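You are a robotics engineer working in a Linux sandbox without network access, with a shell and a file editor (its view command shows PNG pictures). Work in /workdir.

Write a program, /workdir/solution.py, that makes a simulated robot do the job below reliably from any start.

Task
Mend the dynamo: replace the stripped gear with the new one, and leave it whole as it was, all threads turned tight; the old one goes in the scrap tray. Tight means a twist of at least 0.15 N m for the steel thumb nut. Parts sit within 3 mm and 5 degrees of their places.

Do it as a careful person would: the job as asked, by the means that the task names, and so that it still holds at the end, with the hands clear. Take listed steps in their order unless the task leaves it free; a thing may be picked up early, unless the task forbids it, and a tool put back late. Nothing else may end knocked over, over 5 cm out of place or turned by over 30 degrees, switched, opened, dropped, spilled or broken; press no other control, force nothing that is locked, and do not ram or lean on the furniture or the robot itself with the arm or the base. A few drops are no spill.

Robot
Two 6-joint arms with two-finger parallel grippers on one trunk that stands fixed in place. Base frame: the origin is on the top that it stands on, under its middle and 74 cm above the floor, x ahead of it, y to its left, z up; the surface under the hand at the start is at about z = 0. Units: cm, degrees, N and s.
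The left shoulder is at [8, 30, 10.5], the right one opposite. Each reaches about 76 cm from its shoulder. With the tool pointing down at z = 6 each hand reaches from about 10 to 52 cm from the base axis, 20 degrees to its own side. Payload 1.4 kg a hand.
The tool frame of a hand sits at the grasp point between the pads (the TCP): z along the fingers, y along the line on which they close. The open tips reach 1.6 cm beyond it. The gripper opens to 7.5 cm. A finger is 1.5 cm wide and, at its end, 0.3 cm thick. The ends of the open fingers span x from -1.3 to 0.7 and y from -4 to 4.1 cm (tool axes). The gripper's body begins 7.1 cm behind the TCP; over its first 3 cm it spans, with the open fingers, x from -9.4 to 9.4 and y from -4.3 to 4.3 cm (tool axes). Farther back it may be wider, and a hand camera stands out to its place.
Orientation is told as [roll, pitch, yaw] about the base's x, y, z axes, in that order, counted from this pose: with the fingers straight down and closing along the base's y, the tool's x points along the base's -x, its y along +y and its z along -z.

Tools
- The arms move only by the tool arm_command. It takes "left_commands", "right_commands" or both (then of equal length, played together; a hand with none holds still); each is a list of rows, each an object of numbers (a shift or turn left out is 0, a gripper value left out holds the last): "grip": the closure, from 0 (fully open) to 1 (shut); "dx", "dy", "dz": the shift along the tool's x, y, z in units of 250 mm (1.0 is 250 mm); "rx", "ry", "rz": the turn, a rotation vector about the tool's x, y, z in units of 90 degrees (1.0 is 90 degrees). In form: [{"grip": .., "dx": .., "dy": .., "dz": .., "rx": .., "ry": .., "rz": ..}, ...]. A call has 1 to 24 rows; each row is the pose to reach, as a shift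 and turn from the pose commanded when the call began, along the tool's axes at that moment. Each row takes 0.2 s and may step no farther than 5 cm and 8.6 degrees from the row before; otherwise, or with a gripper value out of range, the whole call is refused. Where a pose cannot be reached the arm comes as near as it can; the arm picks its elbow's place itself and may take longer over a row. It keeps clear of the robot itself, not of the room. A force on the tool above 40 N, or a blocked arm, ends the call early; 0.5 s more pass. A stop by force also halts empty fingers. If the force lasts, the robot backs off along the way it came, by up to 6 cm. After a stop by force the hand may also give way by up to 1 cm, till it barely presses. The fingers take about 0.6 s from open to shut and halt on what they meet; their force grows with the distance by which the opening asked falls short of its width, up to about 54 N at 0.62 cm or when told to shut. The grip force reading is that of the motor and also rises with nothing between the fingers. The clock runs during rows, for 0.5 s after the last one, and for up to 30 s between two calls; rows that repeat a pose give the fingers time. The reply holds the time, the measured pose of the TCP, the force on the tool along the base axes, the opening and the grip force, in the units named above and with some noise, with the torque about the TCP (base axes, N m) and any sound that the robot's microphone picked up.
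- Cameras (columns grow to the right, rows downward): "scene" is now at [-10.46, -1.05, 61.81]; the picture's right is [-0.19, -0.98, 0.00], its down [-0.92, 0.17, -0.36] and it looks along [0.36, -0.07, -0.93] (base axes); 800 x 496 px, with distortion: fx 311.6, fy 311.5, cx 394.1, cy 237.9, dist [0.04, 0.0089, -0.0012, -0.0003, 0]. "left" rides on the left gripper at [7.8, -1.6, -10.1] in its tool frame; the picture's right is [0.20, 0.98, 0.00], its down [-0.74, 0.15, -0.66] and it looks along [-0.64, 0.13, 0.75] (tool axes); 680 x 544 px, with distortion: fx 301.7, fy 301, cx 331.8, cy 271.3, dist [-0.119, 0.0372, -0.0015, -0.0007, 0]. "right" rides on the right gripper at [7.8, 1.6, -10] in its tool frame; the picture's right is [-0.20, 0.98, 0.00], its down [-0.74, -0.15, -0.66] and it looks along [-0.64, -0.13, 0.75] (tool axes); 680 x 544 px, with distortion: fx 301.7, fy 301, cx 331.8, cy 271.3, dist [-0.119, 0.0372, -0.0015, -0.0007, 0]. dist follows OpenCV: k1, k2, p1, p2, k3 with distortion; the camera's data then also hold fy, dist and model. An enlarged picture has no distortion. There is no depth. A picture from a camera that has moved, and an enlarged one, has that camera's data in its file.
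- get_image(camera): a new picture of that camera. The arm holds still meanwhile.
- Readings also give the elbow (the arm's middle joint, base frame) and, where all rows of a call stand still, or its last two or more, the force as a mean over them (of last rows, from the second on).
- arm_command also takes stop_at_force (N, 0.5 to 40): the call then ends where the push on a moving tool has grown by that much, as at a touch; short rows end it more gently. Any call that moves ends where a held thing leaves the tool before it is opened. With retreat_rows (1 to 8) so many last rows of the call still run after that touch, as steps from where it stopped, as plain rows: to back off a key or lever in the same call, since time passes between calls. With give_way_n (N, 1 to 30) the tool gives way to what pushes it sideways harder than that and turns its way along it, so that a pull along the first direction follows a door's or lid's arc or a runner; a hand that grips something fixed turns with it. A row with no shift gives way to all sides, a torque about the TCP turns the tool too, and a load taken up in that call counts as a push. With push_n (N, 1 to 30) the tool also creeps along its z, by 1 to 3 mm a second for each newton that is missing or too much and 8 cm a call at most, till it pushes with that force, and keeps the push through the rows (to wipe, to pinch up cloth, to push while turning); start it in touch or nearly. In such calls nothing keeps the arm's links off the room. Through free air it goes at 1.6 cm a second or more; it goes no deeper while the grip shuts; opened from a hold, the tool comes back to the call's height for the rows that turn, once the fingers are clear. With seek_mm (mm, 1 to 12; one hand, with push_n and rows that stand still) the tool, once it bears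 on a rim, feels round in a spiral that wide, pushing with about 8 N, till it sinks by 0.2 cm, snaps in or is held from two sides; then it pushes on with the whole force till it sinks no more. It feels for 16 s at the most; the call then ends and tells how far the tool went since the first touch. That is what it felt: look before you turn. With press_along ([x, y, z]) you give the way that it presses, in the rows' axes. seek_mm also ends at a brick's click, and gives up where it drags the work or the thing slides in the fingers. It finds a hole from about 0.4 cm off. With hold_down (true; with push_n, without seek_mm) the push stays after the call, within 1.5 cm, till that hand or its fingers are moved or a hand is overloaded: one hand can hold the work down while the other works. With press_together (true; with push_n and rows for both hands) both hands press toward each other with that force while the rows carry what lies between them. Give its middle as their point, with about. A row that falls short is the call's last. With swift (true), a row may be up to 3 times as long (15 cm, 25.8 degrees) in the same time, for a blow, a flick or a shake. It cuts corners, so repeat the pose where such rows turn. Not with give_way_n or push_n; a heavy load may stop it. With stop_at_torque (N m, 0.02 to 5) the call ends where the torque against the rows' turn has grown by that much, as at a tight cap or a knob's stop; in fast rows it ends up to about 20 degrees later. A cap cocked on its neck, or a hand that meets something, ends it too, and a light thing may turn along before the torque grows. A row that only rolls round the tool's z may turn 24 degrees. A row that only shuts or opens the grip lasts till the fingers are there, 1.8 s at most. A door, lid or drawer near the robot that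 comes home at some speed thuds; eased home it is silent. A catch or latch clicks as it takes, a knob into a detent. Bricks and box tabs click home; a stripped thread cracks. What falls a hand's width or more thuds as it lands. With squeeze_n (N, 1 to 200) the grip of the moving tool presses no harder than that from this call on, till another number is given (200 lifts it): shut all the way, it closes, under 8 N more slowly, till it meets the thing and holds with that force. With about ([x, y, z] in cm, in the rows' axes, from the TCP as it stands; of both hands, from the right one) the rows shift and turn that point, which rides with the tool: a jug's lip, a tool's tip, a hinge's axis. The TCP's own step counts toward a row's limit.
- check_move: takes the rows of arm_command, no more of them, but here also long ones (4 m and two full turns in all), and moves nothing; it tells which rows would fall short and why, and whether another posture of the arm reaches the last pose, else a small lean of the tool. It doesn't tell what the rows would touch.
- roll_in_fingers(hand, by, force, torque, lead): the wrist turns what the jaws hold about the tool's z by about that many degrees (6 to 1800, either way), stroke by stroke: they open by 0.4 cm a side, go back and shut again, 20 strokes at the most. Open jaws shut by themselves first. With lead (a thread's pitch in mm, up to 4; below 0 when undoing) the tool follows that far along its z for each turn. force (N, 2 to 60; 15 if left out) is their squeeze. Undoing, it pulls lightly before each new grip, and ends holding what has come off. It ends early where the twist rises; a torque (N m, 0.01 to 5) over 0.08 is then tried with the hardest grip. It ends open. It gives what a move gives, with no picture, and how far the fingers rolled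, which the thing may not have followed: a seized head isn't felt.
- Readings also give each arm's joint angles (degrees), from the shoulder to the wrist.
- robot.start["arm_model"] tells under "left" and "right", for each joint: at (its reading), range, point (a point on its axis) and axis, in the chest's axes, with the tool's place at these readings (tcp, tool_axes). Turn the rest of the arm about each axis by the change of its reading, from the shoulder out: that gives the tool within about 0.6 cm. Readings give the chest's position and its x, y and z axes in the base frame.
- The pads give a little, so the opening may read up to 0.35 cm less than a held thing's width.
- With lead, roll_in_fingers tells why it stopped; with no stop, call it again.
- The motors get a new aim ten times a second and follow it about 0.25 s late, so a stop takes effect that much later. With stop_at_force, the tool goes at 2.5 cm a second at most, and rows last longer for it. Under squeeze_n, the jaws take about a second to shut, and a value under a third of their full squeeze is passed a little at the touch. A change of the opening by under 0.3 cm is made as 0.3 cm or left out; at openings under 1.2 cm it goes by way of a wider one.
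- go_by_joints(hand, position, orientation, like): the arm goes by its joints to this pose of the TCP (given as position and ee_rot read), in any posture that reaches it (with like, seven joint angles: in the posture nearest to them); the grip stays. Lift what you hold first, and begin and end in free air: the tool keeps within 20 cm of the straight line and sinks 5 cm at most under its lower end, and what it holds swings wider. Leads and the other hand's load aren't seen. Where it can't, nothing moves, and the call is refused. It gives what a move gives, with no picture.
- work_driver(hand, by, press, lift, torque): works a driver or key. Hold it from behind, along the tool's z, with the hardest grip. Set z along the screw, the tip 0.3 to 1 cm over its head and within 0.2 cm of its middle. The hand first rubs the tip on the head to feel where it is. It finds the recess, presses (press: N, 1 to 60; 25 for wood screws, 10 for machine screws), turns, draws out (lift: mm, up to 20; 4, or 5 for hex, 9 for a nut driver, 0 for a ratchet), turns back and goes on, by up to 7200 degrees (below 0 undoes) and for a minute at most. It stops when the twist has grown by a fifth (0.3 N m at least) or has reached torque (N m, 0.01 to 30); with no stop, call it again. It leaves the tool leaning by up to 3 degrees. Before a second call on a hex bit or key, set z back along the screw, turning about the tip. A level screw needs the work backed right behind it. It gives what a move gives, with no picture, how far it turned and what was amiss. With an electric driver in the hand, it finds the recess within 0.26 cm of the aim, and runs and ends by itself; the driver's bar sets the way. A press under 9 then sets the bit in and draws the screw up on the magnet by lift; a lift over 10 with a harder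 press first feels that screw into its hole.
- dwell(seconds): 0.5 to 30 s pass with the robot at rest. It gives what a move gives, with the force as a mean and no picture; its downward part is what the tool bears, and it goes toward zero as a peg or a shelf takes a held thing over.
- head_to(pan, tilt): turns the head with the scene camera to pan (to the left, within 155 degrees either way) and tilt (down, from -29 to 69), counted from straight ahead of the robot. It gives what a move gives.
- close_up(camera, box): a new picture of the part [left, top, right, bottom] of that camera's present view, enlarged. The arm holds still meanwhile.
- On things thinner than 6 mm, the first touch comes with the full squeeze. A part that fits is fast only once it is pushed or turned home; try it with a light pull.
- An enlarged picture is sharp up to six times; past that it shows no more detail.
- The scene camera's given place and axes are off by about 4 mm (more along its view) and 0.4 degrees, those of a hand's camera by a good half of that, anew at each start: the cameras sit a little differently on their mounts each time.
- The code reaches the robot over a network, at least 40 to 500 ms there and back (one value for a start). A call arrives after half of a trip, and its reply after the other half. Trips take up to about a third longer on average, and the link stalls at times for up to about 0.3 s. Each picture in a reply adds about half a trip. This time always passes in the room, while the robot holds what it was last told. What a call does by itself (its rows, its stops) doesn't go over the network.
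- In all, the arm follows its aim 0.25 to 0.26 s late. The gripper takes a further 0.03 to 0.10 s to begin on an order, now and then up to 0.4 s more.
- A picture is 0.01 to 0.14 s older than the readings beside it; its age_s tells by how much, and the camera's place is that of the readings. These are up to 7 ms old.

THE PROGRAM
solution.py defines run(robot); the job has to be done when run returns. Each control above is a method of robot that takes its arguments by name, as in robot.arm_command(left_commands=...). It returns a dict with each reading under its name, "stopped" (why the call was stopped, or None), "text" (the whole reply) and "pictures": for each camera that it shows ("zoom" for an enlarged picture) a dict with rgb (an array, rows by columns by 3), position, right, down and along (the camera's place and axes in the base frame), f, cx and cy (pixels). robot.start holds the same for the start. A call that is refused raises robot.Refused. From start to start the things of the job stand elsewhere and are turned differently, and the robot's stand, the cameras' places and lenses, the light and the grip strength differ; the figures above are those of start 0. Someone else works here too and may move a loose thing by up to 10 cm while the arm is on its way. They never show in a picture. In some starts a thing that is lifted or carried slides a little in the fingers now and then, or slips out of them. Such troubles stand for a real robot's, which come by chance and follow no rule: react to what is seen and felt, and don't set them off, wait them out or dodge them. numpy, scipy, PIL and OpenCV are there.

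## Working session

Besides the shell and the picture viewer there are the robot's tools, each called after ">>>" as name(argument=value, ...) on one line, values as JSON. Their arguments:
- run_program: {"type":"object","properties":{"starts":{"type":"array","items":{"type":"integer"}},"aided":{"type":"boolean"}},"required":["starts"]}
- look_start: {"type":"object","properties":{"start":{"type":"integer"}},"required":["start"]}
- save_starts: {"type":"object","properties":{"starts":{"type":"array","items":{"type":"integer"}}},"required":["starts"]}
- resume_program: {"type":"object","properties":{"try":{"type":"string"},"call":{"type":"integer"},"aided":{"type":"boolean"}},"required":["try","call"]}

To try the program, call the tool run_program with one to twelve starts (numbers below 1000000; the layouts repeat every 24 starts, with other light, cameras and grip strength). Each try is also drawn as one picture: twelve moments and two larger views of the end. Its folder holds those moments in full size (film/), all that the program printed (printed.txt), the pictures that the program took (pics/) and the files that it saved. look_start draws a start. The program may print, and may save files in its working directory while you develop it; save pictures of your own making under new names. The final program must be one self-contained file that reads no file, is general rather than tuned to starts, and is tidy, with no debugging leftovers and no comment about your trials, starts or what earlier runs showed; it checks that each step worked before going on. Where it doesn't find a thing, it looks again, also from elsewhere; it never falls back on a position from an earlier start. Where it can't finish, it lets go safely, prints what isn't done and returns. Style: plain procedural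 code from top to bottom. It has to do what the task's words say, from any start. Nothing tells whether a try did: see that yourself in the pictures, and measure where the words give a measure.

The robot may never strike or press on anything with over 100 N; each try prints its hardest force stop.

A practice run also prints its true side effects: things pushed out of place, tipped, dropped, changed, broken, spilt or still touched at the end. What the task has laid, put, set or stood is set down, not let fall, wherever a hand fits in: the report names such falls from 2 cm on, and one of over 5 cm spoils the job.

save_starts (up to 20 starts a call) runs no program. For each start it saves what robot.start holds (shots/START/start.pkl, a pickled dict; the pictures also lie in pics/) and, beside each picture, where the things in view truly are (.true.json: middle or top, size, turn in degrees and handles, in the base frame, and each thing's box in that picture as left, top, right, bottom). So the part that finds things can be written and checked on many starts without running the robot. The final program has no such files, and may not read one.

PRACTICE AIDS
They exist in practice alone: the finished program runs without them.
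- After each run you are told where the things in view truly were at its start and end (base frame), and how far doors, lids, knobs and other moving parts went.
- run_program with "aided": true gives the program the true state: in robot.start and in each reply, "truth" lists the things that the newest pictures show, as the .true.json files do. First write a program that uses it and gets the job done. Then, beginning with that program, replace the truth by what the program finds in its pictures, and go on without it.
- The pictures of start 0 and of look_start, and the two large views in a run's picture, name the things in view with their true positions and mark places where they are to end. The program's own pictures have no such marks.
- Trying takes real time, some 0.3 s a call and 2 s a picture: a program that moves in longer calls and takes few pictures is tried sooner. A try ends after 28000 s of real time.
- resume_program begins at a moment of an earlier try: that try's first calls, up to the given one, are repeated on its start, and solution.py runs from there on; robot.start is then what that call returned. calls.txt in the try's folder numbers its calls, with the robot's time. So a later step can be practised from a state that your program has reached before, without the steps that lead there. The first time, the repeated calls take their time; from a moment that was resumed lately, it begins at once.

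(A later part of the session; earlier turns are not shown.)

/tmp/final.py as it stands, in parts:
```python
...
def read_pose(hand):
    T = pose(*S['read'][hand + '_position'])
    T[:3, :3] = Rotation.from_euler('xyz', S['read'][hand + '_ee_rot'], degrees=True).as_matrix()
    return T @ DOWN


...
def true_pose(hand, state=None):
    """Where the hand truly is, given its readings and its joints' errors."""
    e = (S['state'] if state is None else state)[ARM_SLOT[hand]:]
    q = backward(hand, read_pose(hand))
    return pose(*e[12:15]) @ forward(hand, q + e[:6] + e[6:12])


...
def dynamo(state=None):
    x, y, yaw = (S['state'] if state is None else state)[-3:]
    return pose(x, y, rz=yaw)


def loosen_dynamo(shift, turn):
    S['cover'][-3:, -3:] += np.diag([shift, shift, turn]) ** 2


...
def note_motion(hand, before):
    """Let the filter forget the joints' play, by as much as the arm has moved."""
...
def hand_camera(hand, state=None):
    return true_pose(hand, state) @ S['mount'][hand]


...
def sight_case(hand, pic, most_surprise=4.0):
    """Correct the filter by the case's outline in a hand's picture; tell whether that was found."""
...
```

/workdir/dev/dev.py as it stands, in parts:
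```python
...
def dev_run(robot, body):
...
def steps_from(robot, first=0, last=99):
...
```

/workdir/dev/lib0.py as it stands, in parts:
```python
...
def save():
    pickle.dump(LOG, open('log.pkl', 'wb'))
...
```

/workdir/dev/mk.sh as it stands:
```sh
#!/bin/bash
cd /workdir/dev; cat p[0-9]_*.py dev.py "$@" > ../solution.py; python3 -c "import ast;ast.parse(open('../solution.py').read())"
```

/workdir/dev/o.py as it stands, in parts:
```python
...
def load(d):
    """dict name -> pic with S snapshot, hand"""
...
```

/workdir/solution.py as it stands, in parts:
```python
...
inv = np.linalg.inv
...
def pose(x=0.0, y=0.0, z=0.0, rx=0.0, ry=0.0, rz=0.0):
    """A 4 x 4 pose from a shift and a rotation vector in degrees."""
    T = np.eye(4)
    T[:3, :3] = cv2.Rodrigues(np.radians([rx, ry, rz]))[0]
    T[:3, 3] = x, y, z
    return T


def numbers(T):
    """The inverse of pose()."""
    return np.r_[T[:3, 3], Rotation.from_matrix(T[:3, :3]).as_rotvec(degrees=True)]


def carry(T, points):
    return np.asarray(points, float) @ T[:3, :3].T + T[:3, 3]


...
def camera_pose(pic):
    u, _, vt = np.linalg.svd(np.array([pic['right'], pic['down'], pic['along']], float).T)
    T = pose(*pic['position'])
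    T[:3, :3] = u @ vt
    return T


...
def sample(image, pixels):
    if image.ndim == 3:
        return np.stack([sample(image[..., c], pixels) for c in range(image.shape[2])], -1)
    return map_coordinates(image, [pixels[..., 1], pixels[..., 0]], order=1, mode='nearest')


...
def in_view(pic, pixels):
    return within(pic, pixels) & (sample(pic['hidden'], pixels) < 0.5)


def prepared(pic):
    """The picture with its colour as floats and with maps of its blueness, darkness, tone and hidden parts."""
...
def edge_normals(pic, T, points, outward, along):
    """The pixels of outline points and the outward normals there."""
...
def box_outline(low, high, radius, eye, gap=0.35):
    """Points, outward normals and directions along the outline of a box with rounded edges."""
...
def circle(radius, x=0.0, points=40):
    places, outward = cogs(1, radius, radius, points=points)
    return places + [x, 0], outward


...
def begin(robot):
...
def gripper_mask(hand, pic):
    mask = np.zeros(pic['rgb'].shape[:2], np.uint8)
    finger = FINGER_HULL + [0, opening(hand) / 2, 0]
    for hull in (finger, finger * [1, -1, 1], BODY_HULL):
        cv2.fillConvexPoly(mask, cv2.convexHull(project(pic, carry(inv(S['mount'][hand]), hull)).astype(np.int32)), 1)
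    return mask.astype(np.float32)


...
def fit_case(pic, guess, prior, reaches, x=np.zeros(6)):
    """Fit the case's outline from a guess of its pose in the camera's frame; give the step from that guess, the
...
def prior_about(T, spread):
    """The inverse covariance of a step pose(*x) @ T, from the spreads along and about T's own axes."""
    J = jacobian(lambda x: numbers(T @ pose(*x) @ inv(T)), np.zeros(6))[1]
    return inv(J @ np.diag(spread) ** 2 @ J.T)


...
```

```bash
cp /workdir/solution.py /workdir/dev/old/solution_052.py; mkdir -p /workdir/dev/old/v052; cp /workdir/dev/p[0-9]_*.py /workdir/dev/old/v052/; cd /workdir/runs/052_start2038; sed -n 40,150p calls.txt | awk '{printf "%s:%s:%s ", $1,$2,substr($4,1,3)} END{print ""}'; ls pics | grep png | tr '\n' ' '; python3 - <<'E'
import json,glob
for f in sorted(glob.glob('pics/*_left.json'))[8:45]:
    j=json.load(open(f)); print(f[5:8], j.get('time_s'), j.get('position'), end=' | ')
E
```

```text
40:73.7:arm 41:77.6:arm 42:78.0:get 43:79.6:arm 44:79.9:get 45:82.5:arm 46:88.2:arm 47:89.5:arm 48:93.5:arm 49:93.9:get 50:95.4:arm 51:97.9:arm 52:103.6:arm 53:104.9:arm 54:108.8:arm 55:109.2:get 56:110.8:arm 57:113.3:arm 58:119.0:arm 59:120.3:arm 60:124.2:arm 61:124.6:get 62:126.1:arm 63:126.5:get 64:129.2:arm 65:135.0:arm 66:136.3:arm 67:140.2:arm 68:140.6:get 69:143.5:arm 70:149.2:arm 71:150.5:arm 72:154.5:arm 73:154.9:get 74:156.5:arm 75:159.2:arm 76:164.9:arm 77:166.2:arm 78:170.1:arm 79:170.4:get 80:172.0:arm 81:174.5:arm 82:180.2:arm 83:181.5:arm 84:185.4:arm 85:185.8:get 86:187.3:arm 87:189.8:arm 88:195.6:arm 89:195.9:get 90:197.7:arm 91:198.1:get 92:199.9:arm 93:200.3:get 94:202.0:arm 95:203.3:arm 96:207.2:arm 97:207.6:get 98:210.3:arm 99:216.1:arm 100:216.4:get 101:218.2:arm 102:218.6:get 103:220.3:arm 104:220.7:get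 105:222.4:arm 106:223.8:arm 107:227.7:arm 108:228.1:get 109:229.6:arm 110:233.1:arm 111:234.6:arm 112:235.7:arm 113:236.8:arm 114:239.7:arm 115:240.1:get 116:240.7:clo 117:242.9:arm 118:243.3:get 119:243.9:clo 120:247.0:arm 121:247.4:get 122:248.0:clo 123:249.6:arm 124:250.7:arm 125:252.2:arm 126:252.6:get 127:253.2:clo 128:257.3:arm 129:257.7:get 130:258.3:clo 131:262.6:arm 132:263.0:get 133:263.6:clo 134:270.4:arm 135:270.7:get 136:274.3:arm 137:274.7:get 138:275.3:clo 139:279.4:arm 140:279.8:get 141:280.4:clo 142:284.5:arm 143:284.9:get 144:285.5:clo 145:290.8:arm 146:291.2:che 147:293.7:arm 148:295.2:arm 149:295.6:clo 150:297.5:arm 
000_left.png 000_right.png 000_scene.png 003_left.png 006_left.png 008_left.png 011_left.png 014_left.png 016_left.png 021_left.png 023_left.png 028_left.png 044_left.png 047_left.png 054_left.png 056_left.png 063_left.png 070_left.png 078_left.png 081_left.png 087_left.png 094_left.png 101_left.png 109_left.png 114_left.png 116_left.png 118_left.png 123_left.png 126_left.png 129_left.png 131_left.png 135_left.png 143_left.png 144_zoom.png 146_left.png 147_zoom.png 150_left.png 151_zoom.png 155_left.png 156_zoom.png 158_left.png 159_zoom.png 162_left.png 163_zoom.png 165_left.png 167_left.png 168_zoom.png 171_left.png 172_zoom.png 174_left.png 175_zoom.png 181_zoom.png 187_left.png 188_zoom.png 190_left.png 191_zoom.png 194_left.png 195_zoom.png 200_zoom.png 207_left.png 208_zoom.png 210_left.png 211_zoom.png 213_left.png 214_zoom.png 220_zoom.png 226_left.png 227_zoom.png 230_left.png 231_zoom.png 233_left.png 234_zoom.png 239_zoom.png 246_left.png 247_zoom.png 249_left.png 250_zoom.png 252_left.png 253_zoom.png 259_zoom.png 265_left.png 266_zoom.png 268_left.png 269_zoom.png 272_left.png 273_zoom.png 278_zoom.png 285_left.png 286_zoom.png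 288_left.png 289_zoom.png 291_left.png 292_zoom.png 298_zoom.png 023 None [19.62, 22.33, 19.01] | 028 None [19.56, 22.09, 21.01] | 044 None [27.63, 26.15, 20.49] | 047 None [27.84, 26.26, 17.75] | 054 None [27.77, 26.14, 17.97] | 056 None [27.62, 26.31, 17.88] | 063 None [27.51, 26.28, 17.94] | 070 None [27.52, 26.16, 18.02] | 078 None [27.53, 26.29, 18.1] | 081 None [27.46, 26.51, 18.0] | 087 None [27.48, 26.46, 18.15] | 094 None [27.4, 26.43, 18.24] | 101 None [27.51, 26.38, 18.35] | 109 None [27.4, 26.44, 18.31] | 114 None [23.56, 13.66, 18.93] | 116 None [23.69, 13.54, 19.59] | 118 None [23.66, 13.6, 20.2] | 123 None [27.42, 26.55, 18.51] | 126 None [23.83, 13.48, 19.2] | 129 None [23.74, 13.52, 19.8] | 131 None [23.73, 13.55, 20.41] | 135 None [27.53, 26.41, 18.54] | 143 None [18.12, 30.38, 21.5] | 146 None [13.71, 27.0, 21.8] | 150 None [24.69, 31.76, 21.1] | 155 None [26.1, 27.72, 22.07] | 158 None [13.72, 23.58, 22.87] | 162 None [22.02, 13.15, 22.73] | 165 None [13.84, 18.22, 22.87] | 167 None [22.22, 16.6, 22.66] | 171 None [12.34, 25.68, 22.85] | 174 None [24.46, 31.33, 22.26] | 187 None [24.47, 30.87, 22.18] | 190 None [12.41, 25.6, 22.87] | 194 None [22.02, 16.03, 22.75] | 207 None [24.26, 31.11, 22.16] | 210 None [12.51, 25.43, 22.77] | 
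```

View /workdir/runs/052_start2038/film.png

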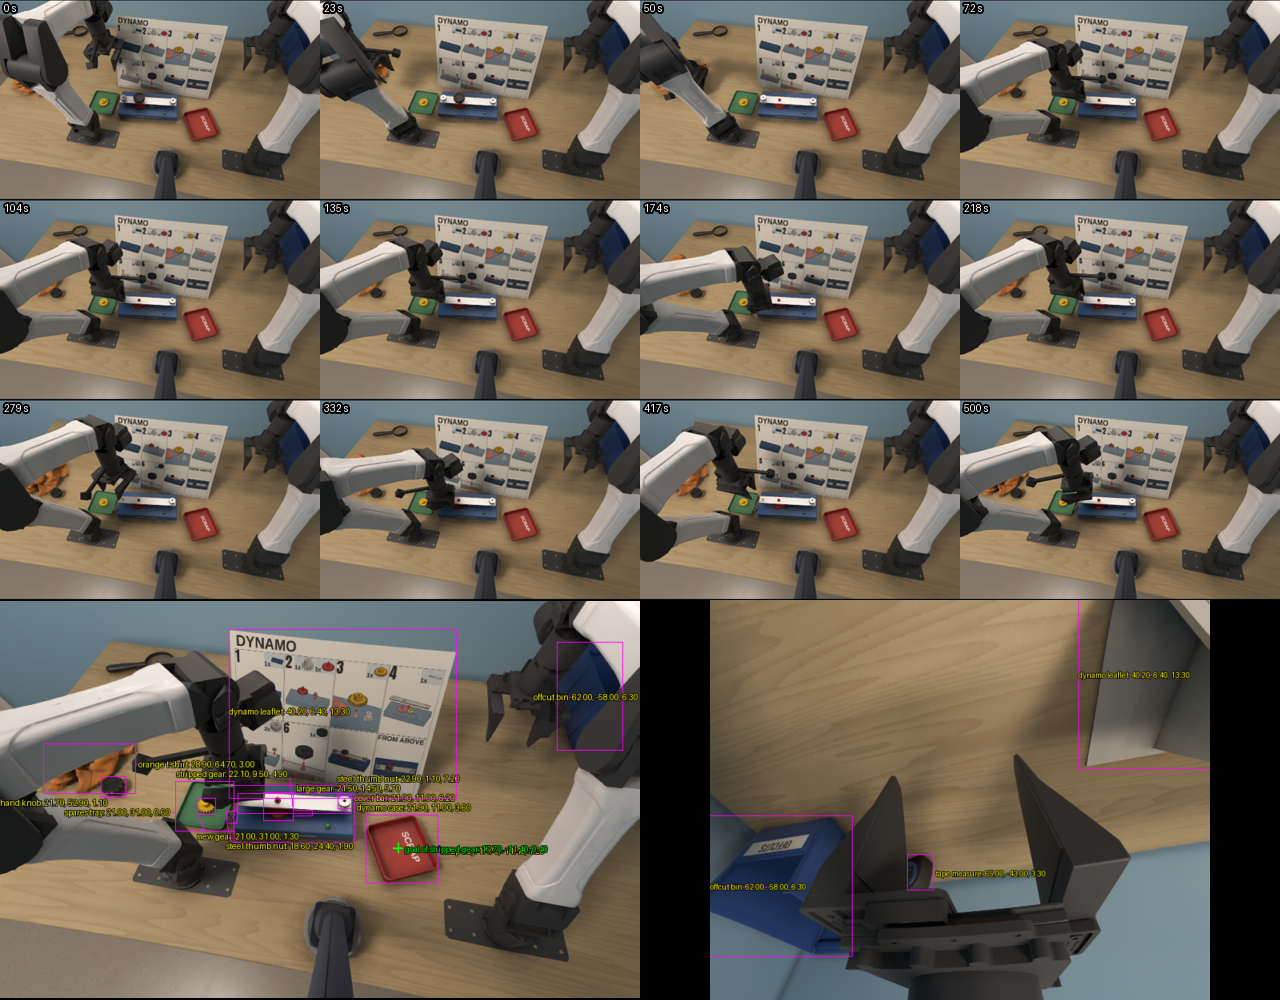

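```bash
cd /workdir/runs/052_start2038/pics; python3 - <<'E'
from PIL import Image, ImageDraw
F=['109_left','114_left','116_left','118_left','123_left','126_left','129_left','131_left','135_left','143_left','146_left','156_zoom']
M=Image.new('RGB',(4*440,3*352))
for i,f in enumerate(F):
    im=Image.open(f+'.png').convert('RGB')
    if 'left' in f: im=im.crop((120,40,560,392))
    im=im.resize((440,352)); ImageDraw.Draw(im).text((4,4),f,fill=(255,0,255)); M.paste(im,((i%4)*440,(i//4)*352))
M.save('/tmp/a.png')
E
```

```text
(no output)
```

View /tmp/a.png

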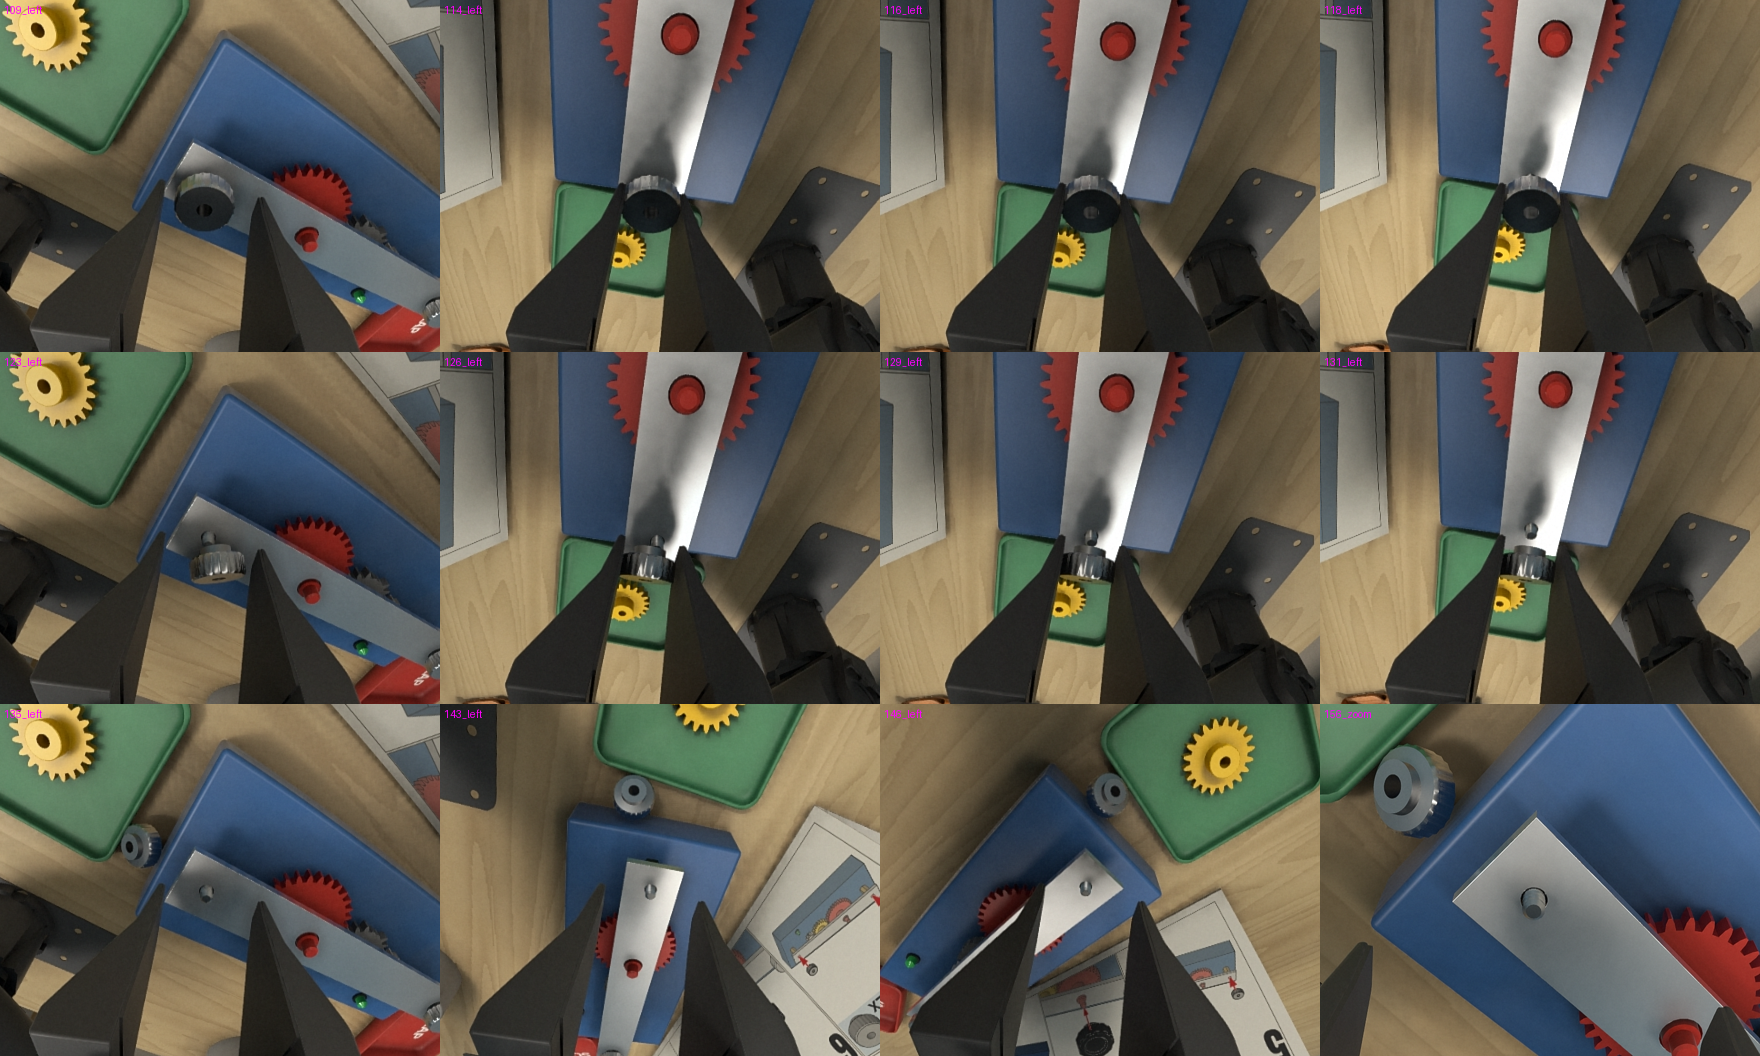

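```bash
cd /workdir/dev; cat > t62.py <<'E'
import sys,json,pickle,numpy as np,importlib.util,cv2
from PIL import Image
spec=importlib.util.spec_from_file_location('sol',sys.argv[1]); m=importlib.util.module_from_spec(spec); spec.loader.exec_module(m)
S=m.S; inv=np.linalg.inv
d='/workdir/runs/052_start2038/pics/'
def load(n,w=2.44):
    j=json.load(open(d+n+'_left.json')); j['rgb']=np.array(Image.open(d+n+'_left.png').convert('RGB'))
    if 'f' not in j: j['f']=j['fx']
    p=m.prepared(j); S['read']=dict(S['read'],left_grip_width=w); p['hidden']=m.gripper_mask('left',p); return p
class R: start=pickle.load(open('/workdir/shots/0/start.pkl','rb'))
m.begin(R()); print(list(json.load(open(d+'114_left.json'))))
dyn=m.pose(21.9,11.0,rz=-84); vis=[]
for trio in (('114','116','118'),('126','129','131')):
    p0=load(trio[0]); c0=m.camera_pose(p0); g=inv(c0)@dyn; best=None
    rng=np.random.default_rng(0)
    for k in range(25):
        x0=np.r_[0,0,0,rng.normal(size=3)*3]
        x,_,c=m.fit_case(p0,g,np.diag(1/np.array([2,2,2,6,6,6.])**2),(40,25,15,8,4,3,3),x0)
        if best is None or c>best[0]: best=c,x
    print(trio[0],'count',best[0],best[1].round(2)); world=c0@m.pose(*best[1])@g
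    for n in trio:
        p=load(n); c=m.camera_pose(p); guess=inv(c)@world; u=-10
        x,_,count=m.fit_case(p,guess,m.prior_about(guess@m.pose(-u),[0.1,0.1,0.15,0.5,2.0,0.5]),(25,15,8,4,3))
        T=m.pose(*x)@guess
        points,outward,along=m.box_outline(m.CASE_LOW,m.CASE_HIGH,0.25,inv(T)[:3,3]); at,normal=m.edge_normals(p,T,points,outward,along)
        top=(points[:,2]>3)&(along[:,2]==0)
        sides=m.sample(p['blue'],np.array([at-3*normal,at+3*normal])); astray=((sides>0.15).all(0)|(sides<-0.12).all(0)&top)&m.in_view(p,at)
        print(' ',n,'lift',round(c[2,3]-c0[2,3],2),'count',count,'astray',astray.sum(),'raised',m.carry(inv(guess)@T,[u,0,0])[2].round(2),'in view',m.in_view(p,at).sum())
        im=p['rgb'].copy()
        for a,b,v in zip(at,astray,m.in_view(p,at)):
            if v: cv2.circle(im,tuple(int(t) for t in a),2,(255,0,0) if b else (0,255,0),-1)
        vis.append(im[:380,100:600])
Image.fromarray(np.vstack([np.hstack(vis[:3]),np.hstack(vis[3:])])).save('/tmp/a.png')
E
python3 t62.py ../solution.py
```

```text
['position', 'right', 'down', 'along', 'f', 'cx', 'cy', 'fy', 'dist', 'model', 'age_s']
114 count 67 [-0.76  0.27 -0.01  0.49  2.66 -0.01]
  114 lift 0.0 count 66 astray 0 raised -0.0 in view 82
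  116 lift 0.66 count 68 astray 0 raised 0.01 in view 84
  118 lift 1.27 count 71 astray 0 raised 0.03 in view 85
126 count 66 [-0.69  0.26 -0.03  0.44  2.49 -0.17]
  126 lift 0.0 count 66 astray 0 raised -0.01 in view 83
  129 lift 0.6 count 69 astray 0 raised 0.02 in view 84
  131 lift 1.21 count 71 astray 0 raised 0.01 in view 87
```

View /tmp/a.png

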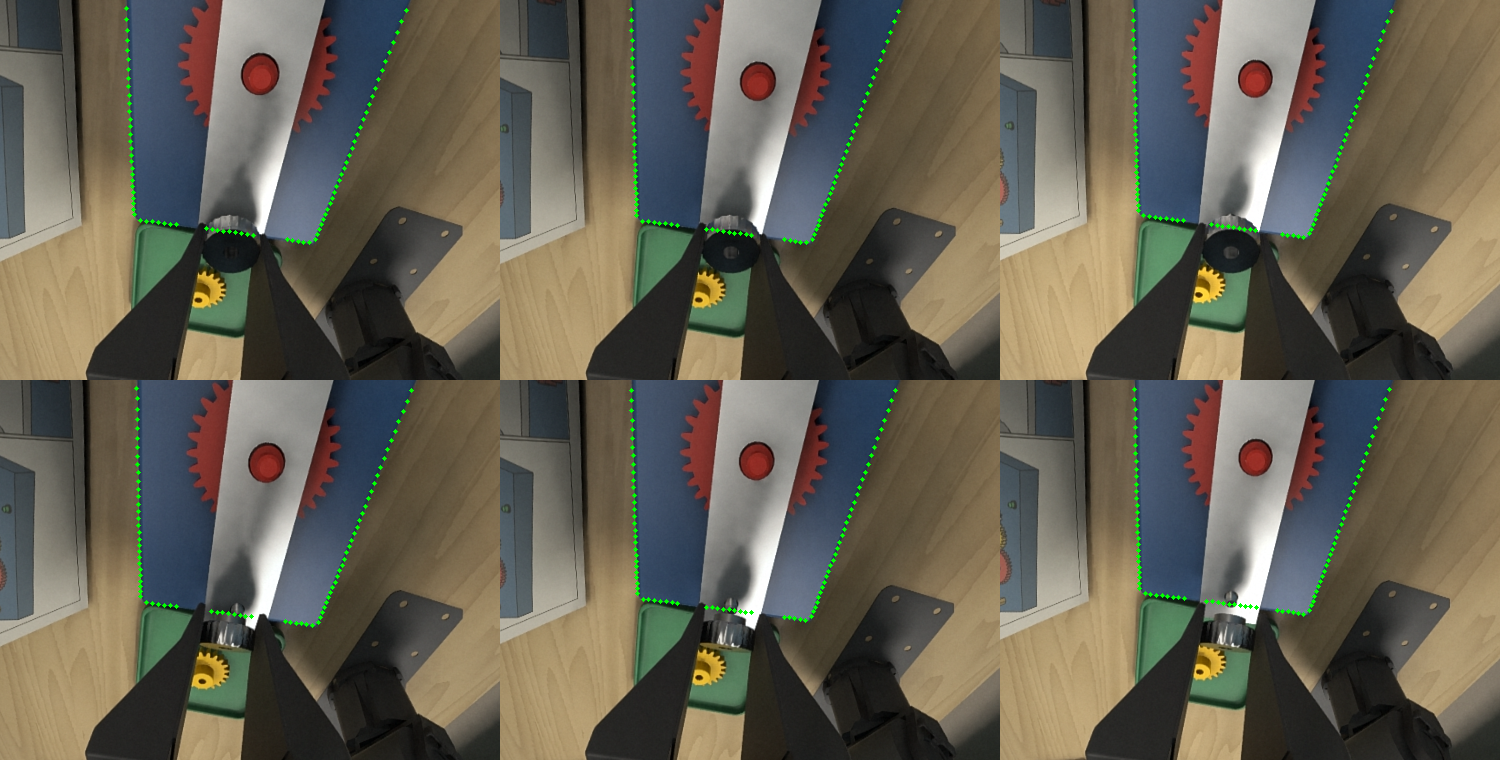

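```bash
cd /workdir/dev; grep -n "def comes_free" -A18 p4_handle.py; cat > tmp.py <<'EOF'
def body(robot):
    begin(robot); steps_from(robot,0,3)
def run(robot): dev_run(robot,body)
EOF
cat full.py; ./mk.sh tmp.py
```

```text
508:def comes_free(hand, u):
509-    """Lift what is gripped a little; where the case comes along, go down again."""
510-    look(hand)
511-    start, lifted = true_pose(hand)[2, 3], 0.0
512-    for step in (0.6, 0.6):
513-        send(hand, [pose(z=-step * f) for f in (0.33, 0.67, 1)])
514-        lifted += step
515-        gap = true_pose(hand)[2, 3] - start - case_raised(hand, u)
516-        trace(f'pulled {lifted} gap {gap:.2f}', S['read'][hand + '_force'])
517-        if gap < 0.4 * lifted:
518-            send(hand, [pose(z=lifted * f) for f in (0.33, 0.67, 1)])
519-            loosen_dynamo(0.1, 0.4)
520-            return False
521-    return True
522-
523-
524-def seat_level(hand, name):
525-    """Look from above whether a part is on its stud, pin or shaft; give its foot's level, or None."""
526-    home = home_of(hand, name)
def body(robot):
    begin(robot); steps_from(robot)
def run(robot): dev_run(robot,body)
```

>>> run_program(starts=[2038], aided=true)

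```text
start 2038: the program ran to its end; ended at 219 s after 105 calls; force stops 0; side effects: none; picture: runs/053_start2038/film.png
truly, at the start (base frame, cm): dynamo case middle [22.0, 10.7, 3.6], turned -85.0 degrees; large gear middle [21.7, 14.2, 5.7], turned -85.0 degrees; new gear middle [21.0, 31.0, 1.3], turned 90.0 degrees; cover bar middle [22.0, 10.7, 6.2], turned -85.0 degrees; steel thumb nut middle [21.1, 20.7, 7.2], turned -85.0 degrees; steel thumb nut middle [22.9, 0.8, 7.2], turned -85.0 degrees; hand knob middle [21.7, 14.2, 7.8], turned -85.0 degrees; stripped gear middle [22.3, 9.2, 4.9], turned -76.0 degrees; scrap tray inside top [17.7, -11.4, 0.4], turned -156.0 degrees; spares tray middle [21.0, 31.0, 0.6], turned -90.0 degrees; dynamo leaflet middle [40.2, 6.4, 13.3], turned -90.0 degrees; tape measure middle [65.0, -43.0, 3.3], turned -70.0 degrees; scrap tray middle [17.7, -11.4, 1.2], turned -156.0 degrees; orange t-shirt middle [28.9, 64.7, 3.1], its own corners (two of the hem, then the upper outer ends) [[32.1, 65.8, 0.9], [29.5, 66.5, 0.1], [23.1, 73.3, 0.1], [31.6, 54.7, 0.2]], the middle of its top edge [24.5, 63.0, 0.2], 21% lying open; offcut bin middle [62.0, -58.0, 6.3], turned -90.0 degrees
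truly, at the end (base frame, cm): dynamo case middle [21.9, 10.9, 3.6], turned -84.0 degrees; large gear middle [21.6, 14.4, 5.7], turned -84.0 degrees; new gear middle [21.0, 31.0, 1.3], turned 90.0 degrees; cover bar middle [21.9, 10.9, 6.2], turned -84.0 degrees; steel thumb nut middle [24.4, 20.4, 4.5], turned -99.0 degrees; steel thumb nut middle [22.9, 1.0, 7.2], turned -84.0 degrees; hand knob middle [21.6, 53.1, 1.1], turned 0.0 degrees; stripped gear middle [22.2, 9.4, 4.9], turned -75.0 degrees; scrap tray inside top [17.7, -11.4, 0.4], turned -156.0 degrees; spares tray middle [21.0, 31.0, 0.6], turned -90.0 degrees; tape measure middle [65.0, -43.0, 3.3], turned -70.0 degrees; dynamo leaflet middle [40.2, 6.4, 13.3], turned -90.0 degrees; scrap tray middle [17.7, -11.4, 1.2], turned -156.0 degrees; orange t-shirt middle [28.9, 64.7, 3.0], its own corners (two of the hem, then the upper outer ends) [[32.1, 65.8, 0.9], [29.5, 66.5, 0.1], [23.1, 73.3, 0.1], [31.6, 54.7, 0.2]], the middle of its top edge [24.5, 63.0, 0.2], 21% lying open; offcut bin middle [62.0, -58.0, 6.3], turned -90.0 degrees
ALL DONE
```

```bash
cd /workdir/dev; python3 final.py; cmp ../solution.py old/solution_052.py; grep pulled ../runs/053_start2038/trace.txt; cat > t63.py <<'E'
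import sys,json,pickle,glob,numpy as np,importlib.util,cv2
from PIL import Image
from scipy.spatial.transform import Rotation
spec=importlib.util.spec_from_file_location('sol',sys.argv[1]); m=importlib.util.module_from_spec(spec); spec.loader.exec_module(m)
S=m.S; inv=np.linalg.inv
L=pickle.load(open('/workdir/runs/053_start2038/log.pkl','rb'))
e0=L[0][2]; S['read']=e0; mount0=inv(m.read_pose('left'))@m.camera_pose(e0['pics']['left'])
snap=[e['S'] for _,_,e in L[:38] if e.get('S')][-1]; S.update(snap)
d='/workdir/runs/052_start2038/pics/'
def load(n,w):
    j=json.load(open(d+n+'_left.json')); j['rgb']=np.array(Image.open(d+n+'_left.png').convert('RGB'))
    before=m.read_pose('left'); T=m.camera_pose(j)@inv(mount0)
    S['read']=dict(S['read'],left_grip_width=w,left_position=list(T[:3,3]),left_ee_rot=list(Rotation.from_matrix((T@m.DOWN)[:3,:3]).as_euler('xyz',degrees=True)))
    m.note_motion('left',before)
    p=m.prepared(j); p['hidden']=m.gripper_mask('left',p); return p
vis=[]
for n in ['044','047','054','056','063','070','078','081','087','094','101','109','114','116','118','123','126','129','131']:
    if n in('054','063','070','078','087','094','101','109','114','123','126'):
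        for _ in range(3):
            b=m.read_pose('left'); m.note_motion('left',b@m.pose(rz=100))
        m.loosen_dynamo(0.05,0.25)
    p=load(n,2.44 if n in('114','116','118','126','129','131') else 4.2)
    if n in('116','118','129','131'):
        guess=inv(m.hand_camera('left'))@m.dynamo(); u=-10
        x,_,count=m.fit_case(p,guess,m.prior_about(guess@m.pose(-u),[0.1,0.1,0.15,0.5,2.0,0.5]),(25,15,8,4,3))
        T=m.pose(*x)@guess
        points,outward,along=m.box_outline(m.CASE_LOW,m.CASE_HIGH,0.25,inv(T)[:3,3]); at,normal=m.edge_normals(p,T,points,outward,along)
        top=(points[:,2]>3)&(along[:,2]==0)
        sides=m.sample(p['blue'],np.array([at-3*normal,at+3*normal])); astray=((sides>0.15).all(0)|(sides<-0.12).all(0)&top)&m.in_view(p,at)
        print(' ',n,'z',m.true_pose('left')[2,3].round(2),'count',count,'astray',astray.sum(),'raised',m.carry(inv(guess)@T,[u,0,0])[2].round(2),'in view',m.in_view(p,at).sum())
        im=p['rgb'].copy()
        for a,b,v in zip(at,astray,m.in_view(p,at)):
            if v: cv2.circle(im,tuple(int(t) for t in a),2,(255,0,0) if b else (0,255,0),-1)
        vis.append(im)
    else: print(n,m.sight_case('left',p),m.true_pose('left')[2,3].round(2),S['state'][-3:].round(2))
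Image.fromarray(np.vstack([np.hstack(vis[:2]),np.hstack(vis[2:])])).save('/tmp/a.png')
E
python3 t63.py ../solution.py
```

```text
unused top ['run']
1862 lines; longest 124 ; over 130: []
[93 200s w274] pulled 0.6 gap 0.66 [-0.5, -0.8, 1.0]
[95 202s w278] pulled 1.2 gap 1.18 [-0.3, -0.4, -2.6]
044 True 11.14 [ 21.96  10.31 -84.52]
047 True 8.37 [ 21.97  10.32 -84.57]
054 True 8.58 [ 21.95  10.33 -84.48]
056 True 8.46 [ 21.95  10.33 -84.44]
063 True 8.59 [ 21.95  10.34 -84.45]
070 True 8.66 [ 21.94  10.34 -84.44]
078 True 8.76 [ 21.94  10.34 -84.36]
081 True 8.63 [ 21.94  10.34 -84.43]
087 True 8.81 [ 21.94  10.34 -84.42]
094 True 8.87 [ 21.93  10.34 -84.37]
101 True 9.01 [ 21.94  10.35 -84.47]
109 True 9.0 [ 21.93  10.35 -84.42]
114 True 8.9 [ 21.91  10.39 -84.16]
  116 z 9.46 count 67 astray 0 raised 0.02 in view 85
  118 z 10.06 count 72 astray 0 raised 0.04 in view 87
123 True 9.12 [ 21.91  10.39 -84.01]
126 True 9.14 [ 21.91  10.38 -83.95]
  129 z 9.71 count 69 astray 0 raised 0.04 in view 86
  131 z 10.33 count 72 astray 0 raised 0.03 in view 88
```

View /tmp/a.png

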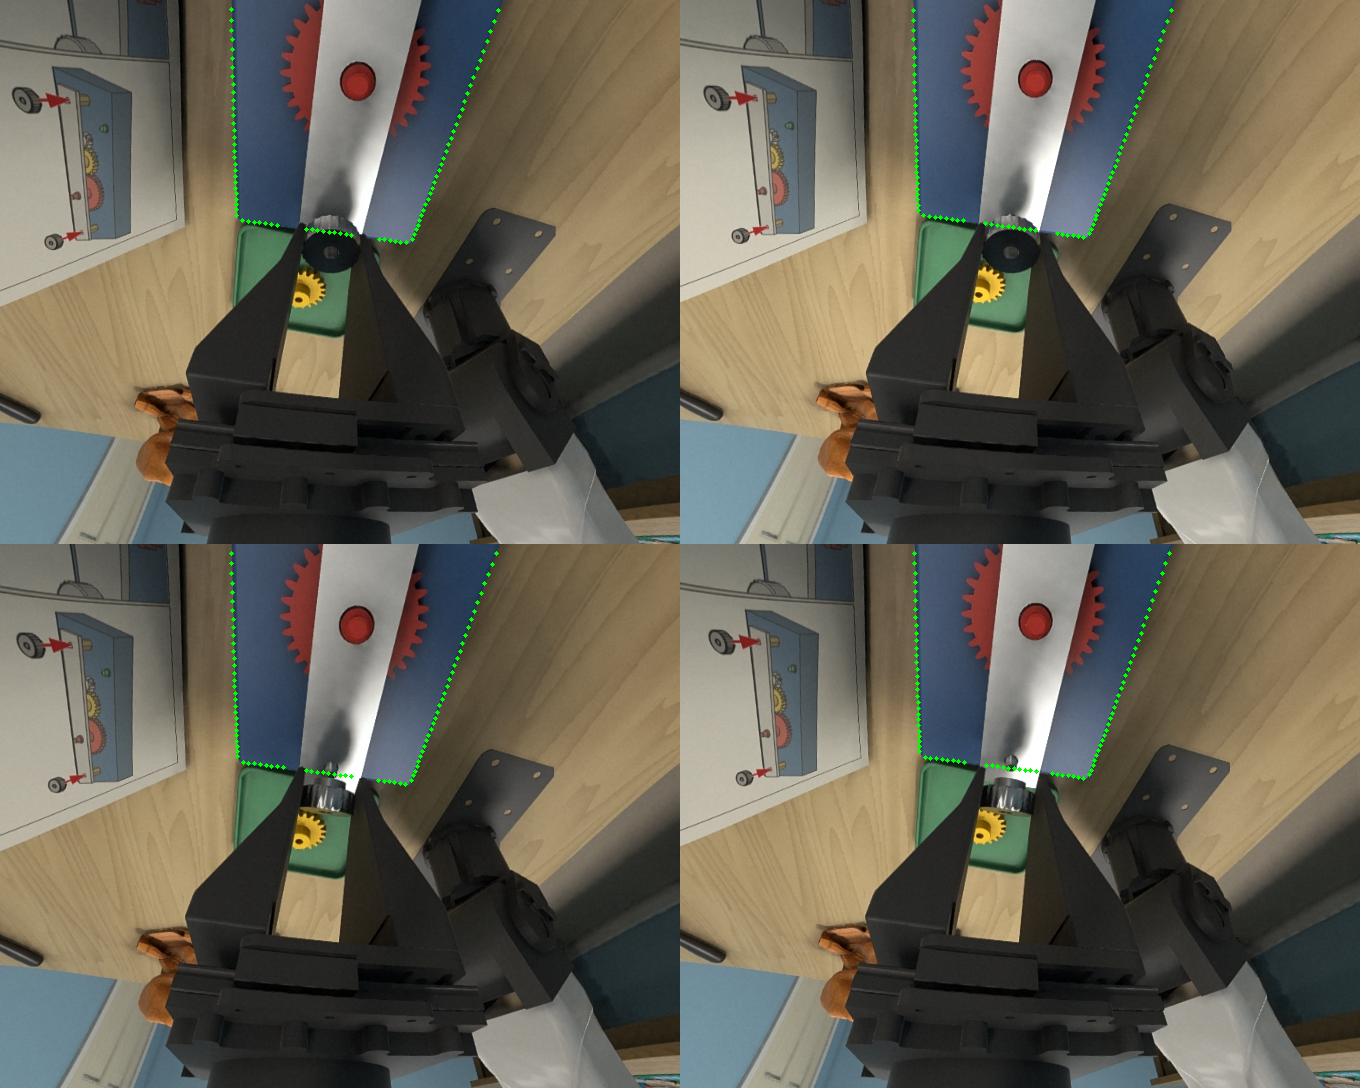

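```bash
cd /workdir/dev; cat > t64.py <<'E'
src=open('t63.py').read()
src=src[:src.index("        guess=inv(m.hand")]+'''        g0=inv(m.hand_camera('left'))@m.dynamo(); u=-10; rng=np.random.default_rng(0)
        for sc in (0.02,0.1,0.3):
            res=[]
            for k in range(20):
                guess=g0@m.pose(-10)@m.pose(*rng.normal(size=6)*sc*np.array([1,1,0.5,2,2,2]))@m.pose(10)
                x,_,count=m.fit_case(p,guess,m.prior_about(guess@m.pose(-u),[0.1,0.1,0.15,0.5,2.0,0.5]),(25,15,8,4,3))
                res.append((count,m.carry(inv(guess)@m.pose(*x)@guess,[u,0,0])[2]))
            res=np.array(res); print(n,sc,'counts',res[:,0].astype(int).tolist(),'raised',res[:,1].min().round(2),res[:,1].max().round(2))
    else: m.sight_case('left',p)
'''
exec(src)
E
python3 t64.py ../solution.py; sed -n 86,108p ../runs/052_start2038/calls.txt | tr '\n' ';'; echo; sed -n 88,100p ../runs/053_start2038/calls.txt| tr '\n' ';'; for n in 114 116 118 126 129 131; do python3 -c "
import json;j=json.load(open('../runs/052_start2038/pics/${n}_left.json'));print($n,j['age_s'],j['position'],j['along'])"; done
```

```text
116 0.02 counts [67, 69, 68, 69, 68, 67, 67, 69, 69, 68, 69, 69, 67, 68, 68, 68, 67, 67, 67, 69] raised -0.01 0.03
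116 0.1 counts [68, 69, 67, 68, 67, 68, 67, 69, 70, 70, 68, 69, 70, 68, 69, 68, 69, 68, 67, 69] raised -0.09 0.11
116 0.3 counts [60, 70, 55, 70, 68, 0, 61, 60, 62, 60, 61, 68, 49, 62, 61, 43, 57, 61, 59, 56] raised -0.2 0.46
118 0.02 counts [72, 72, 72, 72, 72, 72, 72, 69, 72, 71, 72, 72, 72, 72, 72, 72, 72, 72, 71, 72] raised 0.02 0.05
118 0.1 counts [69, 71, 71, 72, 70, 72, 69, 72, 70, 71, 71, 72, 72, 72, 71, 72, 72, 69, 70, 71] raised -0.07 0.14
118 0.3 counts [0, 67, 0, 70, 72, 0, 52, 43, 65, 70, 0, 67, 0, 70, 0, 32, 57, 0, 0, 0] raised -0.19 0.48
129 0.02 counts [69, 68, 70, 69, 69, 70, 69, 70, 69, 70, 69, 70, 69, 69, 69, 70, 69, 69, 70, 69] raised 0.02 0.05
129 0.1 counts [69, 69, 69, 69, 68, 69, 68, 69, 69, 70, 69, 70, 70, 69, 69, 70, 71, 70, 68, 69] raised -0.07 0.14
129 0.3 counts [0, 67, 55, 70, 69, 0, 51, 45, 64, 69, 0, 67, 0, 64, 61, 28, 55, 0, 0, 0] raised -0.18 0.49
131 0.02 counts [72, 72, 71, 72, 72, 71, 72, 72, 72, 73, 72, 71, 73, 71, 72, 73, 71, 73, 71, 72] raised 0.01 0.04
131 0.1 counts [69, 71, 72, 71, 71, 71, 69, 71, 70, 73, 73, 71, 73, 69, 68, 72, 73, 70, 69, 73] raised -0.07 0.13
131 0.3 counts [0, 68, 0, 69, 73, 0, 56, 43, 65, 71, 0, 69, 0, 70, 0, 33, 57, 0, 0, 0] raised -0.19 0.48
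86 187.3 s arm_command;87 189.8 s arm_command;88 195.6 s arm_command;89 195.9 s get_image;90 197.7 s arm_command;91 198.1 s get_image;92 199.9 s arm_command;93 200.3 s get_image;94 202.0 s arm_command;95 203.3 s arm_command;96 207.2 s arm_command;97 207.6 s get_image;98 210.3 s arm_command;99 216.1 s arm_command;100 216.4 s get_image;101 218.2 s arm_command;102 218.6 s get_image;103 220.3 s arm_command;104 220.7 s get_image;105 222.4 s arm_command;106 223.8 s arm_command;107 227.7 s arm_command;108 228.1 s get_image;
88 189.1 s arm_command;89 191.8 s arm_command;90 197.5 s arm_command;91 197.9 s get_image;92 199.6 s arm_command;93 200.0 s get_image;94 201.8 s arm_command;95 202.2 s get_image;96 203.5 s arm_command;97 203.9 s check_move;98 207.2 s arm_command;99 207.6 s get_image;100 209.1 s arm_command;114 0.105 [23.56, 13.66, 18.93] [-0.2103, 0.6212, -0.755]
116 0.08 [23.69, 13.54, 19.59] [-0.211, 0.6102, -0.7637]
118 0.088 [23.66, 13.6, 20.2] [-0.2119, 0.6098, -0.7636]
126 0.098 [23.83, 13.48, 19.2] [-0.2066, 0.6178, -0.7587]
129 0.083 [23.74, 13.52, 19.8] [-0.2131, 0.614, -0.76]
131 0.105 [23.73, 13.55, 20.41] [-0.2136, 0.6142, -0.7597]
```

```bash
cd /workdir/dev; cat > t65.py <<'E'
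import sys,pickle,glob,numpy as np,importlib.util
spec=importlib.util.spec_from_file_location('sol','../solution.py'); m=importlib.util.module_from_spec(spec); spec.loader.exec_module(m)
S=m.S; inv=np.linalg.inv; R={}
for d in sorted(glob.glob('../runs/046_start*'))+['../runs/053_start2038']:
    L=pickle.load(open(d+'/log.pkl','rb')); S['read']=L[0][2]
    M={h:inv(m.read_pose(h))@m.camera_pose(L[0][2]['pics'][h]) for h in m.SIDE}; last=None
    for k,kw,e in L[1:]:
        if k=='arm_command': S['read']=e; last=kw
        if k=='get_image' and kw['camera'] in m.SIDE:
            h=kw['camera']; x=m.numbers(inv(m.read_pose(h))@m.camera_pose(e['pics'][h])@inv(M[h]))
            rows=last.get(h+'_commands',[{'rz':0}])
            key='turn' if last.get('swift') and abs(rows[-1]['rz'])>1 and e.get('S') and e['S']['held'][h] else 'other'
            R.setdefault(key,[]).append((np.linalg.norm(x[:3]),np.linalg.norm(x[3:]))); keys=list(e)
print(keys)
for k,v in R.items(): print(k,len(v),np.percentile(v,[50,90,99,100],axis=0).round(2).T.tolist())
E
python3 t65.py; grep -h "pulled" ../runs/04[6-9]*/trace.txt | awk '{print $5,$7}' | python3 -c "
import sys,numpy as np
a=np.array([l.split() for l in sys.stdin],float)
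for L in (0.6,1.2):
    g=a[a[:,0]==L,1]; print(L,len(g),'inf',np.isinf(g).sum(),np.histogram(g[np.isfinite(g)],np.arange(-0.4,1.7,0.1))[0])"
```

```text
['stopped', 'text', 'taken', 'truth', 'pics', 'S']
other 1317 [[0.16, 0.28, 0.39, 0.44], [0.1, 0.18, 0.26, 0.36]]
turn 19 [[0.22, 0.37, 0.41, 0.42], [0.12, 0.21, 0.28, 0.29]]
0.6 103 inf 0 [ 0  0  0  3 37  2  1 10 18 24  7  1  0  0  0  0  0  0  0  0]
1.2 61 inf 0 [ 0  0  0  0  0  0  0  0  0  0  0  0  2  8 20 25  5  0  1  0]
```

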